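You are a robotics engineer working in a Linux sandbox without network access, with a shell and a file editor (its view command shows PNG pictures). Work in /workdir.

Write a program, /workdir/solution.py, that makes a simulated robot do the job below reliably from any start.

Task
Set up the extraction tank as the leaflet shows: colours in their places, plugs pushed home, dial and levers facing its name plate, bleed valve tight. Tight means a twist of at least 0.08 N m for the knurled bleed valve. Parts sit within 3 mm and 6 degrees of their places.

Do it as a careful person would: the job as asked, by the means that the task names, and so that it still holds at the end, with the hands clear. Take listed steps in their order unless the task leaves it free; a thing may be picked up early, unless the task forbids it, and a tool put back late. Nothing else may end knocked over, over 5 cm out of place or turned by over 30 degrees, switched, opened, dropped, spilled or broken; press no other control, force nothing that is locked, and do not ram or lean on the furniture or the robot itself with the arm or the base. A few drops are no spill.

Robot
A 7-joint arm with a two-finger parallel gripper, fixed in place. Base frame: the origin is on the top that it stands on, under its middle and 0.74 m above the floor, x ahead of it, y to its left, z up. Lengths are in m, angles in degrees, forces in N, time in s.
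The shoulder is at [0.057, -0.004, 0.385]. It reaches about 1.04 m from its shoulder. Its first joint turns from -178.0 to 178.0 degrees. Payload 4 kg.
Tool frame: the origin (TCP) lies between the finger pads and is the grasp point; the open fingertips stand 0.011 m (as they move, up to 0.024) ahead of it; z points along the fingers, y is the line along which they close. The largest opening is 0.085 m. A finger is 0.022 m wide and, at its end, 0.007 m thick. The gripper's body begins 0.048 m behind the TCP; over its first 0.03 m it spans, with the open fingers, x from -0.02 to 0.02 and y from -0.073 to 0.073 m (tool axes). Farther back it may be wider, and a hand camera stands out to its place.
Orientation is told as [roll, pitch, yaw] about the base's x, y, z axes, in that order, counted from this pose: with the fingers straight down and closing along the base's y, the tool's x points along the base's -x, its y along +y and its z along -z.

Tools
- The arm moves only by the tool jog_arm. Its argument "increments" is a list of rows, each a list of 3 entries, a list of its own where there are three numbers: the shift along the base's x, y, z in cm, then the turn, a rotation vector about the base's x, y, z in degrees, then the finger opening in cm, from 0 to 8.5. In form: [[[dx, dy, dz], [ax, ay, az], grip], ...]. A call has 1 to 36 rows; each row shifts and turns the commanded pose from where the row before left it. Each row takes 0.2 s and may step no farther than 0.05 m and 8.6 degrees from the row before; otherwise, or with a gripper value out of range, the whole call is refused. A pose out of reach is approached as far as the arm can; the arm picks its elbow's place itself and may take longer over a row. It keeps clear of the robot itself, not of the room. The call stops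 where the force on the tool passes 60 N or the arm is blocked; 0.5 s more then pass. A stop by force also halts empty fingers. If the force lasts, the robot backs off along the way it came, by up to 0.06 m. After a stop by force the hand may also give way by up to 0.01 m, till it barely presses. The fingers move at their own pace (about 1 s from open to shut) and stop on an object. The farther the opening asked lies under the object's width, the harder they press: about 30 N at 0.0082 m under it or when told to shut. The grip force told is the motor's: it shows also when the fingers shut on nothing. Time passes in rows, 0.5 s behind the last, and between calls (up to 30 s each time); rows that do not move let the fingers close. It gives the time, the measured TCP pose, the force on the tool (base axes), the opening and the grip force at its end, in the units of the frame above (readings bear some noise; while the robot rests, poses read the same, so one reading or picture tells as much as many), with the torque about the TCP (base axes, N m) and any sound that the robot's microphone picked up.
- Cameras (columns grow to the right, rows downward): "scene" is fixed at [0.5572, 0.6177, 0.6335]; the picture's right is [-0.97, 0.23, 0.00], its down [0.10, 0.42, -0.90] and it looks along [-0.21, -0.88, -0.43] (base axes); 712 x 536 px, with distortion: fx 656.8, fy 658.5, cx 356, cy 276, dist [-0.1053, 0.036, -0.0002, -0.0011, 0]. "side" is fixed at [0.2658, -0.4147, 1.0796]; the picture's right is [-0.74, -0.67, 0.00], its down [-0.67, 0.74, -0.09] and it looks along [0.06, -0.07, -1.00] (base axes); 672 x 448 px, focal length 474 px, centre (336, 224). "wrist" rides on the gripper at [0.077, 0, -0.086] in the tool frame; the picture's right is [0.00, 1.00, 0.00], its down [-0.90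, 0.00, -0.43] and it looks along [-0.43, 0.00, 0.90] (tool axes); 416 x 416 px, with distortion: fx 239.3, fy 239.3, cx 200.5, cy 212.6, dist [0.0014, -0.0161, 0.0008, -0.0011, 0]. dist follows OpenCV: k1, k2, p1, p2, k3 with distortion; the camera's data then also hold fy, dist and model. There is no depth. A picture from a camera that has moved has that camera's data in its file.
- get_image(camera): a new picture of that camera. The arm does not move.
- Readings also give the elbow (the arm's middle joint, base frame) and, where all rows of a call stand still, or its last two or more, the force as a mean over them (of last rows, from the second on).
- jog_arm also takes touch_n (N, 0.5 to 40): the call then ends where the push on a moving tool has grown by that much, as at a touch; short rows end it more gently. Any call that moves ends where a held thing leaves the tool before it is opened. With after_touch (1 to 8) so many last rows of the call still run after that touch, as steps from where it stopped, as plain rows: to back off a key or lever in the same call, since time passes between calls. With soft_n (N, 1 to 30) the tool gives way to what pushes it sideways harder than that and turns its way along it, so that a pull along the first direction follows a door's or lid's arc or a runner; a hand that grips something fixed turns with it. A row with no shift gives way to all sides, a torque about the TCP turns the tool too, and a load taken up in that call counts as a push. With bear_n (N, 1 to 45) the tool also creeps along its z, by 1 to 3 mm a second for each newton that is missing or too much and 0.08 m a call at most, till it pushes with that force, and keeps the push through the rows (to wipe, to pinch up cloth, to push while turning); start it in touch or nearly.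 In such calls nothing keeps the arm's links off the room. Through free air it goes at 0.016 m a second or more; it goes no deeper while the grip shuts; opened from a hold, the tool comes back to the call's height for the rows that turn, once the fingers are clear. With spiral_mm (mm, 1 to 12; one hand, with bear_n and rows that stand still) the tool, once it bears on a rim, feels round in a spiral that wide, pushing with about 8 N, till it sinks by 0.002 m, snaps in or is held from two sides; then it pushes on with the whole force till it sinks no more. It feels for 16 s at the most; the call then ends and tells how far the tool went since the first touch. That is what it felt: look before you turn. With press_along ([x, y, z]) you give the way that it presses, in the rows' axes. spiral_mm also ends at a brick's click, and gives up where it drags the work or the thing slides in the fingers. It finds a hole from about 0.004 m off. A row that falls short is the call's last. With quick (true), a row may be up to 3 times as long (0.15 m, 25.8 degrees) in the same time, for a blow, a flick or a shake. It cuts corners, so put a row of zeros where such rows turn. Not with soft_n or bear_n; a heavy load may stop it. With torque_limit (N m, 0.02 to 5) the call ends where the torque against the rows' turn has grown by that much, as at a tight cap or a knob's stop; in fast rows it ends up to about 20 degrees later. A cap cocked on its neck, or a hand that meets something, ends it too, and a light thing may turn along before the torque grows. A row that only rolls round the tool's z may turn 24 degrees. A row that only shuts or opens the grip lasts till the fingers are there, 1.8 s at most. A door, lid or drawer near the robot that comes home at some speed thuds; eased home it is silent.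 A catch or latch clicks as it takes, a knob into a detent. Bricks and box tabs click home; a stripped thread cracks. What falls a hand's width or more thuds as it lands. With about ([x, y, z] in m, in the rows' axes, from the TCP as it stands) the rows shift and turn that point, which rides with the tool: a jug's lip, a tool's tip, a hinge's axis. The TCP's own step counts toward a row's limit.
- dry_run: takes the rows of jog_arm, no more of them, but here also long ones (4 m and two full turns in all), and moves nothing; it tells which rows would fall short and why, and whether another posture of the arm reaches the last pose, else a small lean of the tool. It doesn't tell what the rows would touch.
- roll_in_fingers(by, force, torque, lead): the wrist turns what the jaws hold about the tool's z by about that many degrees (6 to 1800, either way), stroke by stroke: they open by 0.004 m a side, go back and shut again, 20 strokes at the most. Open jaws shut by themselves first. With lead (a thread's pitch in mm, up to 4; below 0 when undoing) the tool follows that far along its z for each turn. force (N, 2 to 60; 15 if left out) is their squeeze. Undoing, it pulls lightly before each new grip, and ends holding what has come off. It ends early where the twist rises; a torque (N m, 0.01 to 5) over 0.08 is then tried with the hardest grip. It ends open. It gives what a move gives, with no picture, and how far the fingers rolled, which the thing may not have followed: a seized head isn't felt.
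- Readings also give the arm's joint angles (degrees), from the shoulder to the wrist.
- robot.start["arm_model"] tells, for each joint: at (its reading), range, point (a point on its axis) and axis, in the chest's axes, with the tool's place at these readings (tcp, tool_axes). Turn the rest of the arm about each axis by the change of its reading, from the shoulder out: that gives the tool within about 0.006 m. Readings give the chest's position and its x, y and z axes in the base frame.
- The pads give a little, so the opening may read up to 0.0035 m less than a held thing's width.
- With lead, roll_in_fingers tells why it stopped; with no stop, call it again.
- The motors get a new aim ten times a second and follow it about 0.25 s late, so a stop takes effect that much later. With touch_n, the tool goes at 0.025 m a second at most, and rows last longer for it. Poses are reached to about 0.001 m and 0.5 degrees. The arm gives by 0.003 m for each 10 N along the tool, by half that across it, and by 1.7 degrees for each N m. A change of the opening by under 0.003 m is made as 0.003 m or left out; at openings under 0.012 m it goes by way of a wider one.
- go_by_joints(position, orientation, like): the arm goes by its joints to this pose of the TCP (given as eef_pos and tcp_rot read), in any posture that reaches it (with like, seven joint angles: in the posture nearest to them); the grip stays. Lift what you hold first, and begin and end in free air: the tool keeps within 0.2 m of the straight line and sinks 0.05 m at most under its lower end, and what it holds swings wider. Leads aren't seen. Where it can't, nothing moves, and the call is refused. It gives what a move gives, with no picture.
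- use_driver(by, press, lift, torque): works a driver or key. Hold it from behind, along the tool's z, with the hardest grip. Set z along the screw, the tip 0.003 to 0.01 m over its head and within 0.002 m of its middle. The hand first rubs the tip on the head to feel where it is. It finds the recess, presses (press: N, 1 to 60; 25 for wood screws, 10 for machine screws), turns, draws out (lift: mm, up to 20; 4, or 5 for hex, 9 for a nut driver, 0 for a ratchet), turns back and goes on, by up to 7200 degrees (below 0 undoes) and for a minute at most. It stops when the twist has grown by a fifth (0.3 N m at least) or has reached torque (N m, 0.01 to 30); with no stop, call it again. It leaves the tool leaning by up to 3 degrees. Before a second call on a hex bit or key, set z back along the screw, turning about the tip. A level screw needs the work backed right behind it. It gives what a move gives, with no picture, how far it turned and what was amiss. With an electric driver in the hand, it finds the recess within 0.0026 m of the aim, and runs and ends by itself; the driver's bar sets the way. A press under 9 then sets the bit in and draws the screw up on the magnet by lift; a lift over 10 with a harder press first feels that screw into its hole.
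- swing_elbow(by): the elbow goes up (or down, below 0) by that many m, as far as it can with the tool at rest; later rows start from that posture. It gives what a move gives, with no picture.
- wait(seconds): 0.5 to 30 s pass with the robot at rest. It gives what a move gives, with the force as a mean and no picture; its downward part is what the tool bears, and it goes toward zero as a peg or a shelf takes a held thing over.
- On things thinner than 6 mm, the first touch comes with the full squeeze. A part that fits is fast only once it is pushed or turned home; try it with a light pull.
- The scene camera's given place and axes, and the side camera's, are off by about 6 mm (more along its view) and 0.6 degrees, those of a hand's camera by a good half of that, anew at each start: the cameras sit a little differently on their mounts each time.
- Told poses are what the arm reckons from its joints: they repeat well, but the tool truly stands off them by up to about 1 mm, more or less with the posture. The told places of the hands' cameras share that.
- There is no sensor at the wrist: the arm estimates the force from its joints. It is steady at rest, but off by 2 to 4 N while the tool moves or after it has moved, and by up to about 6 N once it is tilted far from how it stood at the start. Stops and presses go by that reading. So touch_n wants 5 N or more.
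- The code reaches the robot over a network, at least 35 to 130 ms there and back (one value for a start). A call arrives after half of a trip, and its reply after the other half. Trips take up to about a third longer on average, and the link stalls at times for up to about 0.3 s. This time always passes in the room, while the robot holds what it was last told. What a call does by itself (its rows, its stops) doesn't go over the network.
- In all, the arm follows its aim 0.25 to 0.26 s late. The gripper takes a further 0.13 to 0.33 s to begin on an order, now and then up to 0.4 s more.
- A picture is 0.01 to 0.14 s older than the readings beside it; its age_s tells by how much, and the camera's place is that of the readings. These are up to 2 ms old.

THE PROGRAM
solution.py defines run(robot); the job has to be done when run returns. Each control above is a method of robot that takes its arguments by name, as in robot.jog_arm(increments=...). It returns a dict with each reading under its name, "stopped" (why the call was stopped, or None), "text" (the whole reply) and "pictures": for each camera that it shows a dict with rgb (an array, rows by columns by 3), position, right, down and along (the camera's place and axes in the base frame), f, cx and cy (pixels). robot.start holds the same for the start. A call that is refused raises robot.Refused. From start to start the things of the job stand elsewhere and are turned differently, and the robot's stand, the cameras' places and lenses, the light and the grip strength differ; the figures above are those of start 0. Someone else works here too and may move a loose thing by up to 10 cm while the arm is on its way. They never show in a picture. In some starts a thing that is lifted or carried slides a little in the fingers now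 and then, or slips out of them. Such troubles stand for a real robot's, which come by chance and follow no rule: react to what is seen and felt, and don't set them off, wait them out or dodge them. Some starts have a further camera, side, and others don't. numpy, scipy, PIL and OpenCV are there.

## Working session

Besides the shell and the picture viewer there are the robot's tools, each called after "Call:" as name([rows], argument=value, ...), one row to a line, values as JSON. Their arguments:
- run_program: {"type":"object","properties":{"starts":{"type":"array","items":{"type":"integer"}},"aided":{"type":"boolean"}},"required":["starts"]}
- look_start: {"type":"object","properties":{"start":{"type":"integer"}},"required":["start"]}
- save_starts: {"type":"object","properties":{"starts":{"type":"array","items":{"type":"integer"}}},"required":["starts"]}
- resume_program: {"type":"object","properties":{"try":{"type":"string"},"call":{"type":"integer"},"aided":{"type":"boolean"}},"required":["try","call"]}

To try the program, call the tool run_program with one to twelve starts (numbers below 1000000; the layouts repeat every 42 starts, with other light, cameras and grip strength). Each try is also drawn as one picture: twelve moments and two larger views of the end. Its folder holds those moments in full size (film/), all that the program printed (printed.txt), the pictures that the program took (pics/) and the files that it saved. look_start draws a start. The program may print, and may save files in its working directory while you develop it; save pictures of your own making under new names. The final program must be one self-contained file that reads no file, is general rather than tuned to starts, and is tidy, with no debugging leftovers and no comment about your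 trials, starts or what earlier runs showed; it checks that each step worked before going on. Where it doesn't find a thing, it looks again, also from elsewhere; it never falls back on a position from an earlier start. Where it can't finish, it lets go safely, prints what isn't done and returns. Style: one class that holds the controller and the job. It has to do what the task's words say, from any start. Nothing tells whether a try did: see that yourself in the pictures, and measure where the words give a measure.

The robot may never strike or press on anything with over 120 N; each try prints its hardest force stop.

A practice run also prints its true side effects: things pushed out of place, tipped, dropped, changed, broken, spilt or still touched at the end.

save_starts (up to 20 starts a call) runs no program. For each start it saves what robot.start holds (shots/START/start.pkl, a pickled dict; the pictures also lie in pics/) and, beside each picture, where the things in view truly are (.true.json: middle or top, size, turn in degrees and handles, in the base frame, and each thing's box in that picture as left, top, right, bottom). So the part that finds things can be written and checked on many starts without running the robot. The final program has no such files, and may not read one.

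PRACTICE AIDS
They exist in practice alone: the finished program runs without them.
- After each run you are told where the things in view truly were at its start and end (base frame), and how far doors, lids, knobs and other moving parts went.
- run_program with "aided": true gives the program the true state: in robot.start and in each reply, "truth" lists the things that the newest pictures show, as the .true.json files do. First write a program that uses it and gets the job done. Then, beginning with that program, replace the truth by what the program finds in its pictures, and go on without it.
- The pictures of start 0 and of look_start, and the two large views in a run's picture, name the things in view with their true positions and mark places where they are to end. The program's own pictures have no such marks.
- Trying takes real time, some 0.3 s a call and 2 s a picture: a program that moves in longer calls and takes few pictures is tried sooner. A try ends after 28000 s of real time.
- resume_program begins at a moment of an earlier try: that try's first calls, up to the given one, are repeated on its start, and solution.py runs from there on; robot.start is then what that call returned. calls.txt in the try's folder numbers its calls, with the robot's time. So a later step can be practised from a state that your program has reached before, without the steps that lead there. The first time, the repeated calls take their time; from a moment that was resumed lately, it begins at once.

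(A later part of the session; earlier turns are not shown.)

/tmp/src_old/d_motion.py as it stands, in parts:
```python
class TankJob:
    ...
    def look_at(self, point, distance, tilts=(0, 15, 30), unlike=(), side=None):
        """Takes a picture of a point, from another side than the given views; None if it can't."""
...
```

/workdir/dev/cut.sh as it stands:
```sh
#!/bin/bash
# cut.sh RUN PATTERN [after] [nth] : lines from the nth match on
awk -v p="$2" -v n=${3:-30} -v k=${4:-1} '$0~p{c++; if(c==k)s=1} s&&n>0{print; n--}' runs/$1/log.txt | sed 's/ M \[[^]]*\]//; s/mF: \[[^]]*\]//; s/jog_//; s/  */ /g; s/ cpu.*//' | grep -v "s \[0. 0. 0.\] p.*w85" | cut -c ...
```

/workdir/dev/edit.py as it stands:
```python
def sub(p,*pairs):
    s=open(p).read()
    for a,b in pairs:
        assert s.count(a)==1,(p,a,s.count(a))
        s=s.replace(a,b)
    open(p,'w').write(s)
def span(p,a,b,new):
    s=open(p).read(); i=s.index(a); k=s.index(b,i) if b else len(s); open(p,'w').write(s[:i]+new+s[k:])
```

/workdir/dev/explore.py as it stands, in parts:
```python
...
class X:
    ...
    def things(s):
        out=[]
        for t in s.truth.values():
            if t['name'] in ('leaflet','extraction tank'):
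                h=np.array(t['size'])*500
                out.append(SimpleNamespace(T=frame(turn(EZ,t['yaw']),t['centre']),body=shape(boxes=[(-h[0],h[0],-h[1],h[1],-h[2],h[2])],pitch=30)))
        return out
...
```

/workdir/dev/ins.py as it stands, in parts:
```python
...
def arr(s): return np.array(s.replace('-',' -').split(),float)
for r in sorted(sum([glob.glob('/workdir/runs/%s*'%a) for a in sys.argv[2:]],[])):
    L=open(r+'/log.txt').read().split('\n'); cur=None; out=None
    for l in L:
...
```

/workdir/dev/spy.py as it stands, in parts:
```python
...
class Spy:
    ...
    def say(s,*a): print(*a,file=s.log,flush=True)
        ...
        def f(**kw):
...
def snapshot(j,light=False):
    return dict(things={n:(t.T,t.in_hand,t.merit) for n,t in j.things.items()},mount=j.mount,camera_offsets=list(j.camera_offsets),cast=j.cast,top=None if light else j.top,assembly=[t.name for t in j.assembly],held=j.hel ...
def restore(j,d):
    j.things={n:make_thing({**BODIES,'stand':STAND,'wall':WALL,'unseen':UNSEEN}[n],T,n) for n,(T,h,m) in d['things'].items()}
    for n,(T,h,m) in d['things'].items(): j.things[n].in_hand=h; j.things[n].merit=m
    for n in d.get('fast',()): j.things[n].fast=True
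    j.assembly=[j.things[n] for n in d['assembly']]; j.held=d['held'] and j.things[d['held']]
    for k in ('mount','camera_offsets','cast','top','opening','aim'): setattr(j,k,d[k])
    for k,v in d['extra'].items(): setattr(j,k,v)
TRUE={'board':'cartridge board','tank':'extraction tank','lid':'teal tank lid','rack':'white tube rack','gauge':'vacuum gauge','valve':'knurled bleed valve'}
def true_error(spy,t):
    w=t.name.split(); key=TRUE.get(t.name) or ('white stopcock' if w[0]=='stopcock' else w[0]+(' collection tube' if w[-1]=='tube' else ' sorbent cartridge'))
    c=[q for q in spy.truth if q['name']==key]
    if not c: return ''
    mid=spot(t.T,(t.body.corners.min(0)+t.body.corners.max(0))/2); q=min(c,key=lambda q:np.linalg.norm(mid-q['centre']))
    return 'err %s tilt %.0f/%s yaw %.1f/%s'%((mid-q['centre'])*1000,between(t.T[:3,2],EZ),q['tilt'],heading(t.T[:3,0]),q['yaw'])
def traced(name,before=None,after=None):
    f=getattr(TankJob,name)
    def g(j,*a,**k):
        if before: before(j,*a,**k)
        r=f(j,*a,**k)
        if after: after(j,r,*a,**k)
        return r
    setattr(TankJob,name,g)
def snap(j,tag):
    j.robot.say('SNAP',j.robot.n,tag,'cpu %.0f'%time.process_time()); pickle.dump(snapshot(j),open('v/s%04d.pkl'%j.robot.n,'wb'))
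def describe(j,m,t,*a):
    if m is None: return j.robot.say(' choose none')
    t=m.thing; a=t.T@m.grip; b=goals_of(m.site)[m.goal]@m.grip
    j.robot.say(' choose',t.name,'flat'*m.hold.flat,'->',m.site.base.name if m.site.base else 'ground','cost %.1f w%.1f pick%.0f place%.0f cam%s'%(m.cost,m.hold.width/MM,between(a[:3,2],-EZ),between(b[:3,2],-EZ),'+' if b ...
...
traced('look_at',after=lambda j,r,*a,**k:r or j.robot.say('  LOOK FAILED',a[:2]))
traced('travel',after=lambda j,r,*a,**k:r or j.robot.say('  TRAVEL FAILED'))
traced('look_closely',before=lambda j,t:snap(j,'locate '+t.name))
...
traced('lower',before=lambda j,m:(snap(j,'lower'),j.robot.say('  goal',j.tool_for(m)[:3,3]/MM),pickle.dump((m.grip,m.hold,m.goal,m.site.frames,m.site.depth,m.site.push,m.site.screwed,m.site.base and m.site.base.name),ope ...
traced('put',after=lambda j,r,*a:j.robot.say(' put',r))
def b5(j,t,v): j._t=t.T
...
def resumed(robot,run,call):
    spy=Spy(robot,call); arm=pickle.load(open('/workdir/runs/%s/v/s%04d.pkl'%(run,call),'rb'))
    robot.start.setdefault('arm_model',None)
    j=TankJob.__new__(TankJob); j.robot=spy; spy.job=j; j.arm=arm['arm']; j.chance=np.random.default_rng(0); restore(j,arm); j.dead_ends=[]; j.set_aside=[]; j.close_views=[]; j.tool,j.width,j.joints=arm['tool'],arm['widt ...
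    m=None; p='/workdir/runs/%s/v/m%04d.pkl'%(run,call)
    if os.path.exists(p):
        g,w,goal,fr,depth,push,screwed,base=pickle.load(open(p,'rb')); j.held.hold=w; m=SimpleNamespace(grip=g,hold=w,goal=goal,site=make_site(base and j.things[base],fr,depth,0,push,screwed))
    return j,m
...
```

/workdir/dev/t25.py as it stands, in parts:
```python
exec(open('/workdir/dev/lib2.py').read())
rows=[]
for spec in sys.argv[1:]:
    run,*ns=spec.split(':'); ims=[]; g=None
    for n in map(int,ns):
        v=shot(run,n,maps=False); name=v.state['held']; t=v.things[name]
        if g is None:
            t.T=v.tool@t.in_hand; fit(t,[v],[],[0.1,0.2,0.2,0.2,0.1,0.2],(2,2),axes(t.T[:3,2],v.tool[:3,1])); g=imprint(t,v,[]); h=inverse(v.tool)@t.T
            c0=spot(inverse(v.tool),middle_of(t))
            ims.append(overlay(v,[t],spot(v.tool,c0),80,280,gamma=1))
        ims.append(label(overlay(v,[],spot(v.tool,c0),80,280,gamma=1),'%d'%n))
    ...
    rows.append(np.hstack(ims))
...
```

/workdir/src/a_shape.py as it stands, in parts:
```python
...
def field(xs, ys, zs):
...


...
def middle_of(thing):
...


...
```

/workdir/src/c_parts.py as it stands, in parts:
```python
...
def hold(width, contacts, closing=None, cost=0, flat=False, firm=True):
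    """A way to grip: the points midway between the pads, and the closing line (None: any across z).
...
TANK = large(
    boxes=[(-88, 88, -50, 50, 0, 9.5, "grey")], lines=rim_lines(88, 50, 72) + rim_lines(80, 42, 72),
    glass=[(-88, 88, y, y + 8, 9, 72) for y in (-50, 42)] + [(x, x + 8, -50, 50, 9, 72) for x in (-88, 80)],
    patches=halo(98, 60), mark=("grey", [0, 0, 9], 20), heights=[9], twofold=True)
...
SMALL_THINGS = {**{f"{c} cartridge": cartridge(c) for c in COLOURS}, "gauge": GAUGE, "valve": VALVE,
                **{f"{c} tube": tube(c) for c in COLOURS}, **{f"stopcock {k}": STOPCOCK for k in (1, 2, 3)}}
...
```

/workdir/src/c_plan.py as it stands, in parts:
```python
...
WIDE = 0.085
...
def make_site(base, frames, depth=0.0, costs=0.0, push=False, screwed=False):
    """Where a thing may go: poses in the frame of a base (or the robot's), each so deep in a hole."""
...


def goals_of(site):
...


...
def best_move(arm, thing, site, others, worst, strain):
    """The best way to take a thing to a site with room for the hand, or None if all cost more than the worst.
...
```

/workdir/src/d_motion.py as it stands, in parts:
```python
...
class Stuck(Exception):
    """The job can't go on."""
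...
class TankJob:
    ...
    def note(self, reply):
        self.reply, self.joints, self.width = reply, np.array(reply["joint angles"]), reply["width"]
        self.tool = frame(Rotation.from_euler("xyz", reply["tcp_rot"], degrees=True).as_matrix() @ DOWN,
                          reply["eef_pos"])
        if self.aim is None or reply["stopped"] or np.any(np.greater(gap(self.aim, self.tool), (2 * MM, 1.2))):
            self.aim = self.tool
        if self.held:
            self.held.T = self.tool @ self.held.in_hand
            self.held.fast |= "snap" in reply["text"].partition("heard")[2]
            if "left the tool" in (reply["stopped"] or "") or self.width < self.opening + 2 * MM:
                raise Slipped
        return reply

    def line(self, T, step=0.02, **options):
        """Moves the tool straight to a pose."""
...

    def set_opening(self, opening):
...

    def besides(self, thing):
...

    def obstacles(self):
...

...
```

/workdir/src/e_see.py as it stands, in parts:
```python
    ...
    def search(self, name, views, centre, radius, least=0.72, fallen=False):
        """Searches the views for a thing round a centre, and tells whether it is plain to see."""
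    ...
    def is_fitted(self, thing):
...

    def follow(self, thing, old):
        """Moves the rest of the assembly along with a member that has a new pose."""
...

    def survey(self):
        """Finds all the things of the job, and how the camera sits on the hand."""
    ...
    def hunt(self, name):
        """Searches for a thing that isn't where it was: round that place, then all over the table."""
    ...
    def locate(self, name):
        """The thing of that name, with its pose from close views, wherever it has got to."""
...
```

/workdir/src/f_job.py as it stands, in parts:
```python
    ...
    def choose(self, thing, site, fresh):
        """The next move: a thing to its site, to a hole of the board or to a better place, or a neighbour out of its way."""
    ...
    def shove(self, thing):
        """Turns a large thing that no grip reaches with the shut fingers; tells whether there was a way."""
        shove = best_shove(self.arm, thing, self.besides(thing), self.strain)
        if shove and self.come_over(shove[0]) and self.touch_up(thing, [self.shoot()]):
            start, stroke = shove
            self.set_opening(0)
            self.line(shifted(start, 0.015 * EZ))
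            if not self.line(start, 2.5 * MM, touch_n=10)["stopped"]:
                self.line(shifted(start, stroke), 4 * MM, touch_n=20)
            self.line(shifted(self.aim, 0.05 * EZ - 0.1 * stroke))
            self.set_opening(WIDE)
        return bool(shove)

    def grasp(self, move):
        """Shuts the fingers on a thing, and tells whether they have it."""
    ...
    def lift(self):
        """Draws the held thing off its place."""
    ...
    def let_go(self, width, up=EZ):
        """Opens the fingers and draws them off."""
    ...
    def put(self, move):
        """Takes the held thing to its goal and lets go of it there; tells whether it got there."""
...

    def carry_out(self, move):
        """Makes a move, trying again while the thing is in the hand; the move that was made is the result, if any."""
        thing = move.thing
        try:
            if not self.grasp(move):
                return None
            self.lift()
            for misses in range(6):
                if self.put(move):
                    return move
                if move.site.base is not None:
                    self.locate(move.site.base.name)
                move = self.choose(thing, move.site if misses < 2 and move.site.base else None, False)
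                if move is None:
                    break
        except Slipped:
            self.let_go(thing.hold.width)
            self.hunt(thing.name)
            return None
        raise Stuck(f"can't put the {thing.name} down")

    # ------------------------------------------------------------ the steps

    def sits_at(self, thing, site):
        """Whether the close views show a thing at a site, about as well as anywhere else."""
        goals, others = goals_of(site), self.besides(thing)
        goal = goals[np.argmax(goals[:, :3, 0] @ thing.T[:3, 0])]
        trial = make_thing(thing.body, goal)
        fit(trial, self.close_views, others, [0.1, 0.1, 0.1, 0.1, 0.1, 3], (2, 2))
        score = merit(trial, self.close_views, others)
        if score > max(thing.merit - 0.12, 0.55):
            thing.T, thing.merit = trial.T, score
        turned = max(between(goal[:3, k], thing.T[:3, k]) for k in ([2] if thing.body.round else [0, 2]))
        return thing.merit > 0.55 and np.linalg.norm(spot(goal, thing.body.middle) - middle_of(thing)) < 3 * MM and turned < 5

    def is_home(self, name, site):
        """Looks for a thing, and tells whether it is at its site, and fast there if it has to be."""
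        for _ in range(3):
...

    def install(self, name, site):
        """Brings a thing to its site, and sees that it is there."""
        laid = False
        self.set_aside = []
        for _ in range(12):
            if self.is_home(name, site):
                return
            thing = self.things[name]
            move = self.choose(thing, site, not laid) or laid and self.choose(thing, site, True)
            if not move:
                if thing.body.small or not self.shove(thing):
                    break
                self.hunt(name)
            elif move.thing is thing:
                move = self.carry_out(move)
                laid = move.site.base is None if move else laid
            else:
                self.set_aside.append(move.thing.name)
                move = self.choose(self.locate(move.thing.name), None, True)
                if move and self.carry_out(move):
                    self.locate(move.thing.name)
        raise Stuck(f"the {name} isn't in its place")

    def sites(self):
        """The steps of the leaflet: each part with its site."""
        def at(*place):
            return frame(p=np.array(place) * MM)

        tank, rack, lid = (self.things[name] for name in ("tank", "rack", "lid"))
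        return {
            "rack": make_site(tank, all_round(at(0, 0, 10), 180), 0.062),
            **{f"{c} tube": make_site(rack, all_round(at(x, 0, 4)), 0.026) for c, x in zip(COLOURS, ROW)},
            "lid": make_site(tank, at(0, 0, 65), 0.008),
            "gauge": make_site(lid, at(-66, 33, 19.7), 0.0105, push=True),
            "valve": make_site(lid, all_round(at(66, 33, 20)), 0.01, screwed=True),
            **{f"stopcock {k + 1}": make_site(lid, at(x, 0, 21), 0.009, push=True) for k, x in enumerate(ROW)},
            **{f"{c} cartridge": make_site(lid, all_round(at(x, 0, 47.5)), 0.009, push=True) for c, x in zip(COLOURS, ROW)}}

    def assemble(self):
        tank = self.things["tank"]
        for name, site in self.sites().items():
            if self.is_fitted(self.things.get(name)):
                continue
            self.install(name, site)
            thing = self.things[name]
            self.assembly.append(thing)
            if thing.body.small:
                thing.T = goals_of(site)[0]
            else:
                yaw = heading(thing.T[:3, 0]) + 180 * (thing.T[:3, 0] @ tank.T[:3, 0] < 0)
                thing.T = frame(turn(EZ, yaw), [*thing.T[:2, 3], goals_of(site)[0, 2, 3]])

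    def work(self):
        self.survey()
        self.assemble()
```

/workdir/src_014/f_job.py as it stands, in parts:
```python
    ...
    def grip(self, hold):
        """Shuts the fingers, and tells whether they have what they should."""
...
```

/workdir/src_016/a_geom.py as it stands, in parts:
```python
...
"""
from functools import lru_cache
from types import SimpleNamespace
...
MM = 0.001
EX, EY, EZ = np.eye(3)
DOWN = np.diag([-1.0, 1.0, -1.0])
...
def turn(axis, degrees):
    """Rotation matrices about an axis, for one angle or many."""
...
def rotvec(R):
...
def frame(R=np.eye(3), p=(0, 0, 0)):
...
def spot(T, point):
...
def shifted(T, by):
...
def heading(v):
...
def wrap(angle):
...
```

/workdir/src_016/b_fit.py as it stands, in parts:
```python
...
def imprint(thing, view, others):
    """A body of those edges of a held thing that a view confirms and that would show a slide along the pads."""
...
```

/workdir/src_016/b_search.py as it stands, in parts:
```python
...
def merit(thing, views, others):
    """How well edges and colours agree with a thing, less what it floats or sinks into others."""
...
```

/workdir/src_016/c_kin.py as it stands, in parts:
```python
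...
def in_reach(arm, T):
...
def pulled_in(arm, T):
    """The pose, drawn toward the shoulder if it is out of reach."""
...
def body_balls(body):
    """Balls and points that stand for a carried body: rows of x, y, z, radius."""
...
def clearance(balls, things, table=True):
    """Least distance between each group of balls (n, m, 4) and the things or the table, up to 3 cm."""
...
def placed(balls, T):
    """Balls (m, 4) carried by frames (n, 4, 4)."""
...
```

```bash
cd /workdir && cat > /tmp/e1.py <<'EOF'
exec(open('/workdir/dev/edit.py').read())
F='/workdir/src/f_job.py'
span(F,'    def carry_out(self, move):','    # ------------------------------------------------------------ the steps','''    def carry_out(self, move):
        """Makes a move, trying again while the thing is in the hand; the move that was made is the result, if any."""
        thing = move.thing
        if not self.grasp(move):
            return None
        self.lift()
        for misses in range(6):
            if self.put(move):
                return move
            if move.site.base is not None:
                self.locate(move.site.base.name)
            move = self.choose(thing, move.site if misses < 2 and move.site.base else None, False)
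            if move is None:
                break
        raise Stuck(f"can't put the {thing.name} down")

    def drag(self, thing, change):
        """Grips a thing that is in its place and moves it a little without lifting it; tells whether there was a grip."""
        move = best_move(self.arm, thing, make_site(None, thing.T), self.besides(thing), 90, self.strain)
        if move and self.grasp(move):
            old = thing.T
            self.line(change @ self.aim, 4 * MM)
            self.let_go(move.hold.width)
            self.follow(thing, old)
        return bool(move)

    def draw_nearer(self, site):
        """Slides the assembly by its lid till the hand can stand straight over a site; tells whether that was wanted."""
        tank, over = self.things["tank"], frame(DOWN, goals_of(site)[0, :3, 3] + 0.075 * EZ)
        far, bearing, _ = field(np.arange(0.01, 0.14, 0.005), np.arange(-60, 61, 10), 0).T
        shifts = far[:, None] * (turn(EZ, heading(self.arm.shoulder - over[:3, 3]) + bearing) @ EX)
        others = [other for other in self.obstacles() if not self.is_fitted(other)]
        room = clearance(placed(body_balls(TANK), shifted(tank.T, shifts)), others, False)
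        costs = far + 10 * np.maximum(0.01 - room, 0) + 9 * ~in_reach(self.arm, shifted(over, shifts))
        return not in_reach(self.arm, over) and self.drag(self.locate("lid"), frame(p=shifts[costs.argmin()]))

''')
span(F,'    def install(self, name, site):','    def sites(self):','''    def advance(self, thing, site):
        """Does the next thing that brings a part nearer to its site; tells whether there was anything to do."""
        move = self.choose(thing, site, not self.laid) or self.laid and self.choose(thing, site, True)
        if site.screwed and not (move and move.site is site) and self.draw_nearer(site):
            return True
        if not move:
            return not thing.body.small and self.shove(thing)
        if move.thing is thing:
            move = self.carry_out(move)
            self.laid = move.site.base is None if move else self.laid
        else:
            self.set_aside.append(move.thing.name)
            move = self.choose(self.locate(move.thing.name), None, True)
            if move and self.carry_out(move):
                self.locate(move.thing.name)
        return True

    def install(self, name, site):
        """Brings a thing to its site, and sees that it is there and faces the right way."""
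        self.laid, self.set_aside, turns = False, [], 0
        for _ in range(14):
            try:
                if not self.is_home(name, site):
                    if self.advance(self.things[name], site):
                        continue
                    break
                thing, turns = self.things[name], turns + 1
                askew = wrap(heading(goals_of(site)[0, :3, 0]) - heading(thing.T[:3, 0]))
                about = frame(turn(EZ, askew), thing.T[:3, 3]) @ frame(p=-thing.T[:3, 3])
                if thing.body.round or not site.push or abs(askew) < 3.5 or turns > 2 or not self.drag(thing, about):
                    return
            except Slipped:
                thing = self.held
                self.let_go(thing.hold.width)
                self.hunt(thing.name)
        raise Stuck(f"the {name} isn't in its place")

''')
sub(F,('''            self.set_opening(WIDE)
        return bool(shove)''','''            self.set_opening(WIDE)
            self.hunt(thing.name)
        return bool(shove)'''))
span(F,'    def assemble(self):',None,'''    def assemble(self):
        """Fits the parts in the leaflet's order."""
        tank = self.things["tank"]
        for name, site in self.sites().items():
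            self.install(name, site)
            thing = self.things[name]
            self.assembly.append(thing)
            if thing.body.small:
                thing.T = goals_of(site)[0]
            else:
                yaw = heading(thing.T[:3, 0]) + 180 * (thing.T[:3, 0] @ tank.T[:3, 0] < 0)
                thing.T = frame(turn(EZ, yaw), [*thing.T[:2, 3], goals_of(site)[0, 2, 3]])

    def look_over(self):
        """Pictures the finished work, and sees that the parts on the lid are still there."""
        lid = self.locate("lid")
        views = self.close_views + self.look_at(middle_of(lid), 0.22, (35, 45), side=EZ - lid.T[:3, 1])
        for thing in self.assembly:
            if thing.fast and merit(thing, views, self.besides(thing)) < 0.3:
                raise Stuck(f"the {thing.name} doesn't show in its place")

    def withdraw(self):
        """Sets down what is still held, and takes the hand up and clear."""
        with suppress(Slipped):
            move = self.held and self.choose(self.held, None, False)
            if self.held and not (move and self.put(move)):
                self.line(shifted(self.aim, -self.aim[2, 3] * EZ), 5 * MM, touch_n=8)
        if self.held:
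            self.let_go(self.width)
        self.line(pulled_in(self.arm, shifted(self.aim, 0.08 * EZ)))

    def work(self):
        """Does the job, or prints what is left of it."""
        try:
            self.survey()
            self.assemble()
            self.look_over()
            print("The extraction tank is set up.")
        except (Stuck, self.robot.Refused) as trouble:
            left = [name for name in ("rack", "lid", *SMALL_THINGS) if not self.is_fitted(self.things.get(name))]
            print(f"Not done: {trouble}. Not fitted: {', '.join(left) or 'nothing'}.")
        self.withdraw()
''')
sub('/workdir/src/a_geom.py',('from functools','from contextlib import suppress\nfrom functools'))
sub('/workdir/src/d_motion.py',('''        self.set_aside = []
''','''        self.set_aside, self.laid = [], False
'''))
S='/workdir/dev/spy.py'
sub(S,("traced('put',","""traced('touch_down',after=lambda j,r,*a:j.robot.say('  peck %.1f'%(r/MM)))
traced('drag',before=lambda j,t,c:j.robot.say(' DRAG',t.name,rotvec(c[:3,:3]),(spot(c,t.T[:3,3])-t.T[:3,3])/MM))
traced('memorise_load',after=lambda j,r:j.robot.say('  grip',j.robot.n,len(j.held.imprint.points),true_error(j.robot,j.held)))
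traced('install',before=lambda j,n,s:snap(j,'install '+n))
traced('look_over',after=lambda j,r:(snap(j,'over'),j.robot.say('FINAL',final_errors(j))))
def final_errors(j):
    T={}
    for cam in ('scene',):
        for q in j.robot.truth+(j.robot.r.get_image(camera=cam).get('truth') or []): T[q['name'],tuple(np.round(q['centre'],2))]=q
    T=list(T.values()); tk=[q for q in T if q['name']=='extraction tank']
    if not tk: return ''
    out=[]; tk=tk[0]; F=frame(turn(EZ,tk['yaw']),[*tk['centre'][:2],0]); F=F@frame(turn(EZ,180*(F[:3,0]@j.things['tank'].T[:3,0]<0))); L=F@frame(p=[0,0,.065])
    for n,s in j.sites().items():
        t=j.things[n]; w=n.split(); key=TRUE.get(n) or ('white stopcock' if w[0]=='stopcock' else w[0]+(' collection tube' if w[-1]=='tube' else ' sorbent cartridge'))
        G={'tank':F,'rack':F@frame(p=[0,0,.01]),'lid':L}[s.base.name]@s.frames[0]; mid=spot(G,(t.body.corners.min(0)+t.body.corners.max(0))/2); c=[q for q in T if q['name']==key]
        if not c: continue
        q=min(c,key=lambda q:np.linalg.norm(mid-q['centre'])); a=0 if t.body.round else wrap(q['yaw']-heading(F[:3,0])); a=(a+90)%180-90 if n=='rack' else a
        out.append('%s %.1f/%d'%(w[0][0]+w[-1][:2],np.linalg.norm(mid-q['centre'])/MM,round(a))+('t%d'%q['tilt'] if q['tilt']>1 else ''))
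    return ' '.join(out)
traced('put',"""),
("j.dead_ends=[]; j.set_aside=[];","j.dead_ends=[]; j.set_aside=[]; j.laid=False;"),
("fast=[n for n,t in j.things.items() if t.fast],extra={})","fast=[n for n,t in j.things.items() if t.fast],extra={},grip=j.held and (j.held.imprint and dict(points=j.held.imprint.points,tangents=j.held.imprint.tangents),j.held.hung))"),
("    for k,v in d['extra'].items(): setattr(j,k,v)\nTRUE","    if d.get('grip') and d['grip'][0]: j.held.imprint=SimpleNamespace(**{**vars(j.held.body),**d['grip'][0],'boxes':[],'rods':[]}); j.held.hung=d['grip'][1]\nTRUE"))
EOF
python /tmp/e1.py && dev/mk.sh && cat > dev/rep.py <<'EOF'
"""condensed report: rep.py RUNPREFIX [v]"""
import re,sys,glob,os
import numpy as np
def arr(s): return np.array(s.replace('-',' -').split(),float)
def ab(n): w=n.split(); return n[:5] if len(w)==1 else w[0][0]+w[1][:2]
for r in sorted(glob.glob('/workdir/runs/%s*'%sys.argv[1]),key=lambda r:int(r.split('start')[1])):
    L=open(r+'/log.txt').read().split('\n'); out=[]; pecks=[]; dest=None; n=0; clock=0; ev=[]; name='survey'; moves=0
    def flush():
        global ev,moves
        odd=[e for e in ev if not e.startswith('>')]
        if odd or len(sys.argv)>2: out.append('  %s: %s'%(name,' '.join(ev)))
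        ev=[]
    for l in L:
        m=re.match(r' +(\d+) (\d+)s (\w+)',l)
        if m:
            n,clock=int(m[1]),int(m[2])
            if 'left the tool' in l or 'thud' in l: ev.append('%s@%d'%('THUD' if 'thud' in l else 'LEFT',n))
            if re.search('blocked|passe[sd]|crack',l): ev.append('STOP@%d'%n)
            if 'TOUCH' in l and re.search('touch=(10|20)',l): ev.append('bump@%d'%n)
        m=re.match(r'SNAP (\d+) install (.*) cpu',l)
        if m: flush(); name=ab(m[2])+'@'+m[1]; cur=m[2]
        m=re.match(r' choose (.*?) +(flat)? *-> (\w+) cost (\S+) w(\S+) pick(\d+) place(\d+)',l)
        if m: dest='>%s%s%s'%('' if m[1]==cur else ab(m[1])+':',m[3][:2],'' if float(m[4])<45 else '$%.0f'%float(m[4]))
        if l.startswith(' choose none'): dest='none'
        if l.startswith('  peck'): pecks.append(float(l.split()[1]))
        if l.startswith(' put'):
            ok='True' in l; ev.append((dest if ok and len(pecks)<2 else ('P' if ok else 'MISS')+dest+'@%d'%n)+('(%s)'%(' '.join('%.0f'%p for p in pecks) if len(pecks)<8 else '%dx %.0f..%.0f'%(len(pecks),min(pecks),max(pecks))))); pecks=[]
        if l.startswith(' take False'): ev.append('NOTAKE@%d'%n)
        if l.startswith((' HUNT',' DRAG',' shove','  LOOK F','  TRAVEL F','REFUSED')): ev.append(re.sub(' +','_',l.strip())[:(34 if 'DRAG' in l else 14)]+'@%d'%n)
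        m=re.match(r'  (load|grip) (\d+) (\S+)(?: slid \[(.*?)\] \[(.*?)\])? err \[(.*?)\] tilt (\d+)/(\d+)',l)
        if m:
            e=arr(m[6]); sl=m[4] and np.linalg.norm(arr(m[4]))+np.linalg.norm(arr(m[5]))>0.1
            if sl: ev.append('slid%.0f/%.0f(e%.0f)@%s'%(np.linalg.norm(arr(m[4])),np.linalg.norm(arr(m[5])),np.linalg.norm(e),m[2]))
            elif np.linalg.norm(e)>3.5 and m[1]=='load': ev.append('ERR%s@%s'%(e.round().astype(int).tolist(),m[2]))
        if l.startswith('FINAL'): flush(); out.append('  '+l[6:])
        if l.startswith(('Traceback','  File')) or re.match(r'\w*(Error|Stuck|Slipped)',l): out.append('  '+l.strip()[:110])
    flush()
    p=open(r+'/printed.txt').read().strip() if os.path.exists(r+'/printed.txt') else ''
    print(os.path.basename(r),'%d calls %ds'%(n,clock),p.split('Not fitted')[0][:80]); print('\n'.join(out[:40]))
EOF
python dev/rep.py 016_start22 | head -5
```

```text
Traceback (most recent call last):
  File "/workdir/dev/rep.py", line 23, in <module>
    if m: dest='>%s%s%s'%('' if m[1]==cur else ab(m[1])+':',m[3][:2],'' if float(m[4])<45 else '$%.0f'%float(m[4]))
                                      ^^^
NameError: name 'cur' is not defined. Did you mean: 'chr'?
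```

Call:
run_program(starts=[0,7], aided=true)

```text
start 0: the program ran to its end; ended at 1281 s after 637 calls; force stops 0; side effects: none; picture: runs/023_start0/film.png
truly, at the start (base frame, m): extraction tank middle [0.31, -0.461, 0.036], turned -169.0 degrees; white tube rack middle [0.351, -0.745, 0.021], turned 112.0 degrees; teal tank lid middle [0.208, -0.817, 0.021], turned -70.0 degrees; red collection tube middle [0.17, -0.27, 0.031], turned 90.0 degrees; yellow collection tube middle [0.125, -0.293, 0.025], turned -65.0 degrees; blue collection tube middle [0.17, -0.32, 0.031], turned 90.0 degrees; vacuum gauge middle [0.34, -0.31, 0.043], turned 90.0 degrees; knurled bleed valve middle [0.34, -0.23, 0.024], turned 90.0 degrees; white stopcock middle [0.116, -0.335, 0.006], turned -50.0 degrees; red sorbent cartridge middle [0.201, -0.142, 0.01], turned -92.0 degrees; white stopcock middle [0.103, -0.241, 0.006], turned -164.0 degrees; yellow sorbent cartridge middle [0.367, -0.163, 0.01], turned 92.0 degrees; white stopcock middle [0.311, -0.165, 0.006], turned 72.0 degrees; blue sorbent cartridge middle [0.28, -0.157, 0.012], turned 9.0 degrees; cartridge board middle [0.255, -0.27, 0.012], turned 90.0 degrees
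truly, at the end (base frame, m): extraction tank middle [0.31, -0.461, 0.036], turned -169.0 degrees; white tube rack middle [0.309, -0.461, 0.025], turned -169.0 degrees; teal tank lid middle [0.311, -0.462, 0.08], turned -169.0 degrees; red collection tube middle [0.354, -0.453, 0.039], turned 64.0 degrees; yellow collection tube middle [0.309, -0.46, 0.039], turned -61.0 degrees; blue collection tube middle [0.263, -0.469, 0.039], turned 88.0 degrees; vacuum gauge middle [0.382, -0.482, 0.118], turned -169.0 degrees; knurled bleed valve middle [0.252, -0.506, 0.099], turned 102.0 degrees; white stopcock middle [0.355, -0.447, 0.104], turned -172.0 degrees; red sorbent cartridge middle [0.356, -0.453, 0.148], turned 26.0 degrees; white stopcock middle [0.264, -0.465, 0.104], turned -169.0 degrees; yellow sorbent cartridge middle [0.415, -0.344, 0.01], turned 162.0 degrees; white stopcock middle [0.309, -0.456, 0.104], turned -168.0 degrees; blue sorbent cartridge middle [0.279, -0.157, 0.012], turned 8.0 degrees; cartridge board middle [0.254, -0.271, 0.012], turned 90.0 degrees
Not done: can't put the yellow cartridge down. Not fitted: yellow cartridge, blue cartridge.

start 7: the program ran to its end; ended at 1314 s after 645 calls; force stops 0; side effects: none; picture: runs/023_start7/film.png
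truly, at the start (base frame, m): extraction tank middle [0.691, -0.154, 0.036], turned -63.0 degrees; white tube rack middle [0.828, -0.338, 0.021], turned 138.0 degrees; teal tank lid middle [0.744, -0.461, 0.021], turned -47.0 degrees; red collection tube middle [0.343, -0.015, 0.009], turned -137.0 degrees; yellow collection tube middle [0.339, -0.121, 0.025], turned 64.0 degrees; blue collection tube middle [0.388, -0.142, 0.025], turned -128.0 degrees; vacuum gauge middle [0.496, 0.126, 0.012], turned -11.0 degrees; knurled bleed valve middle [0.509, 0.043, 0.024], turned 135.0 degrees; white stopcock middle [0.415, -0.173, 0.008], turned -161.0 degrees; red sorbent cartridge middle [0.632, 0.039, 0.01], turned -154.0 degrees; white stopcock middle [0.491, -0.032, 0.029], turned -45.0 degrees; yellow sorbent cartridge middle [0.416, 0.064, 0.01], turned -5.0 degrees; white stopcock middle [0.322, -0.061, 0.006], turned -113.0 degrees; blue sorbent cartridge middle [0.358, 0.035, 0.01], turned 99.0 degrees; cartridge board middle [0.477, -0.046, 0.012], turned 135.0 degrees; leaflet middle [0.3, -0.382, 0.133], turned 136.0 degrees
truly, at the end (base frame, m): extraction tank middle [0.691, -0.154, 0.036], turned -63.0 degrees; white tube rack middle [0.692, -0.154, 0.025], turned 117.0 degrees; teal tank lid middle [0.691, -0.153, 0.08], turned -63.0 degrees; red collection tube middle [0.671, -0.113, 0.039], turned 52.0 degrees; yellow collection tube middle [0.692, -0.154, 0.039], turned 67.0 degrees; blue collection tube middle [0.713, -0.195, 0.039], turned -128.0 degrees; vacuum gauge middle [0.69, -0.079, 0.118], turned -63.0 degrees; knurled bleed valve middle [0.751, -0.197, 0.099], turned 146.0 degrees; white stopcock middle [0.686, -0.156, 0.104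], turned -63.0 degrees; red sorbent cartridge middle [0.652, -0.317, 0.036], turned 10.0 degrees; white stopcock middle [0.707, -0.197, 0.104], turned -63.0 degrees; yellow sorbent cartridge middle [0.416, 0.064, 0.01], turned -5.0 degrees; white stopcock middle [0.665, -0.115, 0.104], turned -68.0 degrees; blue sorbent cartridge middle [0.358, 0.035, 0.01], turned 99.0 degrees; lid board middle [0.784, -0.386, 0.003], turned 138.0 degrees; cartridge board middle [0.477, -0.045, 0.012], turned 135.0 degrees
Not done: can't put the red cartridge down. Not fitted: red cartridge, yellow cartridge, blue cartridge.
```

```bash
cd /workdir; sed -i "s/name='survey'; moves=0/name=cur='survey'; moves=0/" dev/rep.py; python dev/rep.py 023 v
```

```text
023_start0 635 calls 1280s Not done: can't put the yellow cartridge down. 
  survey: 
  rack@25: slid4/5(e1)@44 >ta(1)
  rtu@57: >ra(1)
  ytu@91: >ra(2)
  btu@124: >ra(1)
  lid@157: >ta(1)
  gauge@187: >li(1)
  valve@222: >li(3)
  s1@254: REFUSED_go_by_@268 LEFT@273 HUNT_stopcock_@277 MISS>li@308(6) >li(6)
  s2@333: NOTAKE@349 NOTAKE@363 >bo(-2) P>li@424(8 10 6)
  s3@429: >gr(1) MISS>bo@474() >bo(-1) >li(6)
  rca@523: >gr(0) >li(5)
  yca@585: REFUSED_go_by_@601 MISS>li@610() MISS>li@616() MISS>li@623()
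023_start7 643 calls 1314s Not done: can't put the red cartridge down. 
  survey: 
  rack@25: >gr(0) >ta(0)
  rtu@80: REFUSED_go_by_@95 >bo(-2) >ra(1)
  ytu@148: >ra(1)
  btu@179: >ra(0)
  lid@210: >ta(0)
  gauge@239: >bo(-2) >li(2)
  valve@303: >li(3)
  s1@337: >gr(0) >bo(-2) P>li@426(8 9 7)
  s2@430: >gr(0) >bo(-2) >li(6)
  s3@517: >li(6)
  rca@553: REFUSED_go_by_@571 slid6/1(e6)@589 ERR[-4, -4, -2]@596 MISS>li@595(7) ERR[-4, -4, -1]@607 ERR[-4, -4, -2]@614 MISS>li@613(7) ERR[-4, -4, 0]@625 ERR[-4, -4, -1]@632 MISS>li@631(7)
```

```bash
cd /workdir && dev/cut.sh 023_start0 "install yellow cart" 52 1 170 | grep -v "confirm\|search" | cut -c1-200; echo; dev/cut.sh 023_start7 "install red cart" 64 1 190 | grep -v "confirm\|search\|SNAP"
```

```text
SNAP 585 install yellow cartridge
SNAP 585 locate yellow cartridge
 touch_up board [-0.7 -0.7] sup 0.39 err [-1.5 -0.2 -0.1] tilt 0/0 yaw 90.2/90.0
 choose yellow cartridge -> lid cost 30.0 w18.6 pick15 place73 cam- tip [-0.6 -8.7 17.4]
 594 1218s [0. 0. 0.] p [ 378.4 -159.8 76.1] F [0.3 0.6 0.7] w26.9 g0 
 595 1219s [ -0.1 -0.2 -35. ] p [ 378.7 -160.2 41.4] F [ 0.6 -1.1 0.9] w26.9 g0 
 596 1221s [ 0. 0. -15.] touch=10 p [ 378.4 -160. 25.9] F [ 0.7 -0.5 0.2] w26.9 g0 
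 597 1222s [0. 0. 0.] p [ 378.4 -160.1 26.1] F [ 0.6 -0.3 0.2] w17.9 g22 
 grip 598 74 err [-0. 0.1 2. ] tilt 88/89 yaw -78.9/92.0
 take True
 599 1224s [ 0. 0. 12.] p [ 378.6 -160.4 38.1] F [-0.4 0.2 -0.6] w17.9 g21 
 600 1225s [ 0. 0. 23.] p [ 378.7 -160.8 61.6] F [ 0.2 0.2 -1.1] w17.9 g22 
 601 1229s [ 0. 0. 173.5] p [ 378.9 -160. 234.8] F [-0.4 -0.6 0.2] w17.9 g22 
REFUSED go_by_joints it found no way there; nothing moved
 602 1230s [ 19.1 -42.3 -11.1] p [ 398.3 -203.1 223.1] F [-0.2 1.7 0.8] w17.9 g21 
 603 1231s [ 14.4 -44.4 -8.3] p [ 412.6 -247. 215.6] F [ 0.5 -0.1 -0.7] w17.9 g22 
 604 1232s [ 5.8 -43.2 -4. ] p [ 418.3 -290.2 211.1] F [ 1.9 -0.4 -0.1] w17.9 g21 
 605 1233s [ -2.8 -40.5 0.3] p [ 416. -330.4 211.5] F [-0.2 0. -1.4] w17.9 g22 
 606 1234s [-10.7 -36.4 4.6] p [ 405. -366.8 216.7] F [ 0.2 -1.3 -0.4] w17.9 g21 
 607 1235s [-17.4 -30.8 8.8] p [ 388. -397.8 225.2] F [-1.3 0.7 -0.4] w17.9 g22 
 608 1236s [-22.6 -24.1 13. ] p [ 365.2 -421.3 238.2] F [-0.8 -1.3 -1.7] w17.9 g20 
 609 1238s [-25.7 -16.4 17.2] p [ 339.8 -438.1 255.2] F [ 1.4 1. -1. ] w17.9 g21 
 610 1239s [-26.6 -8.4 21.1] p [ 312.8 -446.8 276.9] F [-1.7 -1.2 -2.7] w17.9 g21 
 touch_up lid [0. 0.] sup 0.00 err [-1. 1. 0.] tilt 0/0 yaw -169.1/-169.0
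 put False
SNAP 611 locate lid
 choose yellow cartridge -> lid cost 32.4 w18.6 pick73 place74 cam- tip [-0.8 -9.1 17.2]
 616 1249s [ 0. 0. 119.9] p [ 429.2 -290.4 276.7] F [-0.5 -0.2 -2.7] w17.9 g21 
 touch_up lid [0. 0.] sup 0.00 err [ -3. -10.9 0. ] tilt 0/0 yaw -169.2/-169.0
 put False
SNAP 618 locate lid
 choose yellow cartridge -> lid cost 32.5 w18.6 pick74 place74 cam- tip [-0.8 -9.1 17.2]
 623 1260s [ 0. 0. 120.6] p [ 427. -302.2 276.7] F [-2.4 -0.4 -2.5] w17.9 g21 
 touch_up lid [0. 0.] sup 0.00 err [-3.7 -8.6 0. ] tilt 0/0 yaw -168.3/-169.0
 put False
SNAP 625 locate lid
 choose none
 choose none
 630 1274s [ 0. 0. -155.1] touch=8 p [ 422.9 -297.6 63.8] F [-0.8 -1.1 -1. ] w17.9 g21 stop 21: TOUCH
 631 1276s [0. 0. 0.] p [ 423. -297.6 63.9] F [-0.6 -1.4 -1. ] w24.8 g0 
 632 1276s [ 0. 0. 10.] p [ 423.5 -297.6 73.7] F [-1.6 0.8 -1.7] w24.8 g0 
 633 1277s [ 0. 0. 40.] p [ 423.4 -297.5 114.3] F [-1.8 0.8 -3.4] w24.8 g0 
 635 1280s [ 0. 0. 80.] p [ 423.5 -297. 194.9] F [-0.5 -1.2 -2.3] w85.1 g0 
SNAP 635 end

 choose red cartridge -> lid cost 19.9 w18.6 pick30 place59 cam- tip [-1.2 -5. 16.4]
 562 1194s [ 0. 0. -18.] p [629.8 45.6 77.7] F [-1.8 -1.1 0.9] w85.1 g0 
 564 1201s [0. 0. 0.] p [629.8 45.2 76.4] F [-1.7 -0.9 0.7] w27.0 g0 
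 565 1202s [ -0. -0. -34.9] p [629. 45.4 41.4] F [-2.7 -0.6 1.6] w27.0 g0 
 566 1204s [ 0. 0. -15.] touch=10 p [629.5 45.5 26.9] F [-1.6 -0.2 1.8] w27.0 g0 
 567 1206s [0. 0. 0.] p [629.6 45.5 27.2] F [-1.7 -0.3 1.9] w17.9 g36 
 grip 568 33 err [-0.2 -0.1 1. ] tilt 88/88 yaw 23.0/-155.0
 take True
 569 1208s [ 0. 0. 12.] p [629.4 45.3 39.6] F [-2. -0.7 2.2] w17.9 g36 
 570 1209s [ 0. 0. 23.] p [629.1 45.7 62.2] F [-2. 0.7 0.4] w17.9 g36 
 571 1211s [ 0. 0. 141.4] p [629.3 45.3 203.8] F [-2.2 -1.1 -0.7] w17.9 g36 
REFUSED go_by_joints it found no way there; nothing moved
 572 1213s [-0.1 -3.5 -0.2] p [629.4 42. 203.8] F [-2.2 -1.7 -0.8] w17.9 g36 
 573 1214s [ 0.7 -2.9 0.2] p [630.3 38.7 203.8] F [-0.1 0.5 0.3] w17.9 g36 
 574 1215s [ 1.7 -4.1 0.9] p [631.9 34.1 205.4] F [-1.4 0.9 -0.2] w17.9 g36 
 575 1217s [ 2.6 -5.6 1.3] p [634.5 28.3 205.6] F [-3. 1.1 2.1] w17.9 g36 
 576 1218s [ 3.3 -7.2 1.6] p [637.2 21.5 206.8] F [-1.7 2.2 2.3] w17.9 g36 
 577 1219s [ 3.8 -8.9 1.8] p [641.8 13.6 209.2] F [0.2 0.6 1.6] w17.9 g36 
 578 1220s [ 4.1 -10.7 1.7] p [645.9 1.8 210.6] F [0.3 1.3 1.2] w17.9 g36 
 579 1222s [ 4.1 -12.6 1.6] p [650.4 -11.1 212.8] F [-0.6 0.8 2. ] w17.9 g36 
 580 1223s [ 3.8 -14.6 1.2] p [653.6 -25.6 213.4] F [0.2 1.8 0.3] w17.9 g36 
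 581 1224s [ 3.3 -16.4 0.7] p [657.3 -41.8 213.8] F [-0.4 1.4 0.3] w17.9 g36 
 582 1225s [ 2.4 -18.2 0.1] p [659.1 -60.9 213.5] F [0.6 2. 2.9] w17.9 g36 
 583 1227s [ 1.2 -19.9 -0.6] p [660.5 -80.2 213.4] F [-0.4 1.1 3.8] w17.9 g37 
 584 1228s [ -0.3 -21.4 -1.4] p [ 661.1 -101.2 212.7] F [1.8 2.6 3. ] w17.9 g36 
 585 1229s [ -2.1 -22.7 -2.3] p [ 658.5 -124.2 209.3] F [0.7 1.4 4.1] w17.9 g36 
 touch_up lid [ 0.5 -0.6] sup 0.69 err [ 0.3 -0.3 0. ] tilt 0/0 yaw -62.8/-63.0
 588 1232s [ 0. 0. -18.] p [ 657.9 -123.4 170.4] F [ 1.3 -0.2 2. ] w17.9 g36 
 load 589 0.64 slid [ 4.2 0.1 -3.6] [ 0.1 0.9 -0.1] err [-4.3 -3.9 -1.3] tilt 1/0 yaw 147.0/12.0
 touch_up lid [0.5 0.3] sup 0.75 err [0.8 0. 0. ] tilt 0/0 yaw -62.7/-63.0
 goal [ 662.7 -119.9 142.8]
 590 1233s [ 4.4 4. -2.5] p [ 662.5 -119.5 168. ] F [1.4 0. 2.7] w17.9 g36 
 591 1234s [ 0.2 -0.4 -2. ] p [ 662.5 -120.5 165.7] F [0.9 0.4 3.2] w17.9 g36 
 592 1237s [ 0. 0. -25.] touch=8 p [ 663.1 -120.3 149.9] F [1.7 1.9 2.4] w17.9 g36 stop 13: TOUCH
 peck 7.1
 593 1241s [ 0. 0. -16.] touch=32 p [ 666.4 -119.3 148.9] F [ 0.4 3.3 22.7] w17.9 g37 
 594 1242s [0. 0. 4.7] p [ 666.2 -119.3 149.1] F [ 2.8 3.2 17.2] w17.9 g36 
 595 1243s [ 0. 0. 22.7] p [ 662.7 -120.3 160.8] F [2.3 2.2 1.5] w17.9 g36 
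 load 596 0.60 slid [0. 0. 0.] [0. 0. 0.] err [-3.5 -4.1 -1.5] tilt 0/0 yaw 147.2/12.0
 put False
 597 1245s [ 0. 0. 30.] p [ 663.3 -119.9 191.6] F [1.5 0.6 4.1] w17.9 g36 
 choose red cartridge -> lid cost 20.8 w18.6 pick59 place60 cam- tip [-2.2 -9.6 18. ]
 602 1251s [0. 0. 7.1] p [ 640.1 -328. 211.3] F [1.6 0.4 2.2] w17.9 g36 
 touch_up lid [-0.7 -0.6] sup 0.65 err [ 0.6 -0.4 0. ] tilt 0/0 yaw -62.8/-63.0
 606 1256s [ 0. 0. -18.] p [ 663.1 -120.6 171.8] F [0.8 2. 2.3] w17.9 g36 
 load 607 0.68 slid [0. 0. 0.] [0. 0. 0.] err [-3.5 -4.3 -0.8] tilt 0/1 yaw 147.3/12.0
 touch_up lid [-0.1 0.1] sup 0.80 err [ 0.5 -0.3 0. ] tilt 0/0 yaw -62.8/-63.0
 goal [ 662.5 -120.2 142.8]
 608 1257s [-0.1 0.1 -4. ] p [ 663.1 -120.5 167.8] F [1.6 2.4 2.8] w17.9 g36 
 609 1258s [-0.6 0.3 -2. ] p [ 661.4 -120. 165.8] F [1.1 1.7 3.1] w17.9 g36 
 610 1261s [ 0. 0. -25.] touch=8 p [ 661.6 -120. 149.8] F [0.6 2.2 5.4] w17.9 g36 stop 13: TOUCH
 peck 7.0
 611 1265s [ 0. 0. -16.] touch=32 p [ 665.6 -118.7 148.9] F [-1.9 4.3 26.2] w17.9 g36 
 612 1266s [0. 0. 5.5] p [ 664.7 -118.3 149.4] F [-0.2 4.1 18.4] w17.9 g36 
```

```bash
cd /workdir && dev/cut.sh 023_start0 "install stopcock 1" 82 1 150 | grep -v "confirm\|search\|SNAP" | awk 'NR<20 || NR>36' | head -48; dev/cut.sh 023_start0 "install stopcock 3" 75 1 150 | grep -v "confirm\|search\|SNAP" | tail -32 | head -16; OMP_NUM_THREADS=1 python dev/t25.py 023_start7:568:586:589 023_start0:598:610:610 2>&1 | tail -1
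```

```text
 touch_up board [0.6 0.5] sup 0.42 err [-0.4 0.6 -0.1] tilt 0/0 yaw 89.9/90.0
 choose stopcock 1 flat -> board cost 30.9 w26.0 pick30 place60 cam- tip [-2.8 -6.7 20.3]
 262 613s [0. 0. 0.] p [ 105.2 -344.3 76.2] F [ 0.2 0.3 -0.3] w34.4 g0 
 263 614s [ -0.1 0.1 -36. ] p [ 105.6 -343.8 39.7] F [-0.9 -0.3 -0.6] w34.4 g0 
 264 616s [ 0. 0. -15.] touch=10 p [ 105. -344.3 25.7] F [ 0.4 -0.1 0.5] w34.4 g0 
 265 617s [0. 0. 0.] p [ 104.6 -343.6 26.2] F [-0.9 1.3 2.1] w25.9 g25 
 grip 266 71 err [-0.1 0.8 2.4] tilt 90/90 yaw -50.1/-51.0
 take True
 267 618s [ 0. 0. 12.] p [ 104.6 -344. 37.7] F [ 1.5 0.2 -0.6] w25.9 g25 
 268 619s [ 0. 0. 23.] p [ 105.5 -344.5 60.4] F [1.6 0. 1.4] w25.9 g25 
REFUSED go_by_joints it found no way there; nothing moved
 270 622s [ 23.6 29.5 -11. ] p [ 126.3 -316.1 126. ] F [-1.5 -0.9 -1.1] w25.9 g26 
 271 622s [17. 30.4 -6.4] p [ 143.6 -286.3 119.7] F [-2.1 -1.2 -0.6] w25.9 g25 
 272 624s [ 9.9 26.9 -4.1] p [ 153. -259.7 115.8] F [-0.5 -1.6 -1.4] w25.9 g26 
 273 624s [ 4.7 21.9 -1.9] p [ 158.1 -237.4 113.9] F [-0.3 -0.3 -0.1] w16.3 g0 stop 2: the held thing left the tool
 274 626s [0. 0. 0.] p [ 158.3 -237.6 114. ] F [-0.4 -0.5 -0.3] w33.6 g0 
 275 626s [ 0. 0. 10.] p [ 158.4 -237.8 124.2] F [ 0.5 0. -1.5] w33.6 g0 
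 276 628s [ 0. 0. 40.] p [ 158.3 -237.1 164. ] F [-2.7 -1.1 -1.4] w33.6 g0 
 HUNT stopcock 1
 303 693s [-0.3 -0.2 -4. ] p [ 352.3 -445.3 157.4] F [-1.5 1.2 -0.9] w14.7 g23 
 304 693s [ 0.4 -0.2 -2. ] p [ 353.6 -445.6 156.5] F [-1.5 0.7 -0.3] w14.7 g23 
 305 696s [ 0. 0. -25.] touch=8 p [ 352.9 -446. 139. ] F [ 0.2 -0.7 -0.6] w14.7 g22 stop 13: TOUCH
 peck 6.0
 306 700s [ 0. 0. -16.] touch=32 p [ 354. -449.7 135.5] F [-1.7 -0.3 16.5] w14.7 g23 
 307 701s [0. 0. 3.1] p [ 354.1 -449.7 135.5] F [-0.6 -1.8 11.7] w14.7 g23 
 308 703s [ 0. 0. 26.5] p [ 353.2 -445.9 153. ] F [-1.9 0.5 -0.5] w14.7 g23 
 load 309 0.64 slid [0. 0. 0.] [0. 0. 0.] err [-0.8 -0. -1.3] tilt 0/5 yaw -168.6/-170.0
 put False
 310 704s [ 0. 0. 54.] p [ 352.9 -445.9 208. ] F [-1. 0.1 -1.3] w14.7 g23 
 choose stopcock 1 -> lid cost 3.2 w14.9 pick15 place15 cam+ tip [ 0. 0.7 23.4]
 315 709s [0. 0. 0.] p [ 205.4 -412.8 272.5] F [-0.4 0.1 1.5] w14.7 g23 
 touch_up lid [-0.4 -0.3] sup 0.77 err [-0.7 1.4 0. ] tilt 0/0 yaw -168.7/-169.0
 319 713s [ 0. 0. -48.] p [ 353.9 -445.4 161.6] F [-0.1 -0.3 0.2] w14.7 g23 
 load 320 0.63 slid [0. 0. 0.] [0. 0. 0.] err [ 0.3 -0. -1. ] tilt 0/5 yaw -168.5/-170.0
 touch_up lid [ 0.2 -0.2] sup 0.80 err [-0.5 1.1 0. ] tilt 0/0 yaw -168.7/-169.0
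 goal [ 353.5 -445.4 133. ]
 321 714s [ 0.2 -0.2 -4. ] p [ 353.5 -445.1 158.4] F [-0.1 -0.8 -0.7] w14.7 g22 
 322 715s [ 0. -0.3 -2. ] p [ 353.1 -446.2 156. ] F [ 0.3 0.1 -1.2] w14.7 g23 
 323 718s [ 0. 0. -25.] touch=8 p [ 353.5 -446.4 139.2] F [-0.8 -0.9 1.8] w14.7 g23 stop 13: TOUCH
 peck 6.2
 324 722s [ 0. 0. -16.] touch=32 p [ 353.6 -447.2 132.1] F [-3.8 0.8 16.2] w14.7 g23 heard: snap
 325 722s [0. 0. 3.] p [ 353.6 -447.2 132.1] F [-2.9 -0.4 12.6] w14.7 g23 
 326 724s [0. 0. 0.] p [ 353.5 -446.9 132. ] F [-0.9 -0.1 0.1] w22.1 g0 
 327 726s [ 0. 0. 10.] p [ 353.9 -445.9 135.4] F [-1. 0.3 0.1] w22.1 g0 
 328 727s [ 0. 0. 40.] p [ 353.3 -445.4 175.3] F [-0.3 -0.6 2.3] w22.1 g0 
 put True
 466 983s [ 0. 0. -15.] touch=10 p [ 133.5 -435.4 24.3] F [0.3 0.3 2.6] w34.7 g0 
 467 984s [0. 0. 0.] p [ 132.4 -435.9 24.9] F [-1.1 -1.7 3.2] w25.9 g26 
 grip 468 73 err [-0. 0.3 0.4] tilt 90/90 yaw -26.0/-26.0
 take True
 469 985s [ 0. 0. 12.] p [ 133. -435.1 36.1] F [ 1.4 -0.8 -1.1] w25.9 g26 
 470 986s [ 0. 0. 23.] p [ 132.7 -434.9 58.8] F [ 1. -0.1 -0.9] w25.9 g26 
 474 999s [ 0. 0. -6.] p [ 296.2 -212.4 76.2] F [-2.3 -1. -0.7] w25.9 g25 
 load 475 0.78 slid [0. 0. 0.] [0. 0. 0.] err [-0.8 -0.6 0.8] tilt 0/0 yaw 30.0/30.0
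 touch_up board [0. 0.] sup 0.22 err [-0.1 0. -0.1] tilt 0/0 yaw 90.0/90.0
 put False
 476 1000s [0. 0. 6.] p [ 295.8 -212.1 82.7] F [-1. -0.6 -2. ] w25.9 g26 
 choose stopcock 3 flat -> board cost 10.0 w26.0 pick45 place45 cam- tip [ 1.7 -5.4 17.3]
 482 1009s [ 0. 0. -6.] p [ 292.8 -231. 76.1] F [-1.3 -1. -1.2] w25.9 g25 
 load 483 0.77 slid [0. 0. 0.] [0. 0. 0.] err [-0.8 0.9 0.6] tilt 0/1 yaw -30.2/-31.0
 touch_up board [0.5 0.3] sup 0.39 err [-1.8 -0.8 -0.1] tilt 0/0 yaw 90.1/90.0
 goal [ 293.4 -230.6 49.2]
FileNotFoundError: [Errno 2] No such file or directory: '/workdir/runs/023_start0/v/0610.pkl'
```

```bash
cd /workdir && OMP_NUM_THREADS=1 python dev/t25.py 023_start7:568:587:589 023_start0:598:611:611 2>&1 | tail -1
```

```text
FileNotFoundError: [Errno 2] No such file or directory: '/workdir/runs/023_start7/v/0587.pkl'
```

```bash
cd /workdir && OMP_NUM_THREADS=1 python dev/t25.py 023_start7:568:586:589 023_start0:598:611:611 2>&1 | tail -1; ls runs/023_start7/v | grep -E "^05[6-9]"; ls runs/023_start0/v | grep -E "^0(59|6)"
```

```text
0563.pkl
0568.pkl
0586.pkl
0589.pkl
0596.pkl
0599.pkl
0591.pkl
0593.pkl
0598.pkl
0611.pkl
0613.pkl
0615.pkl
0618.pkl
0620.pkl
0622.pkl
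0625.pkl
0627.pkl
0629.pkl
```

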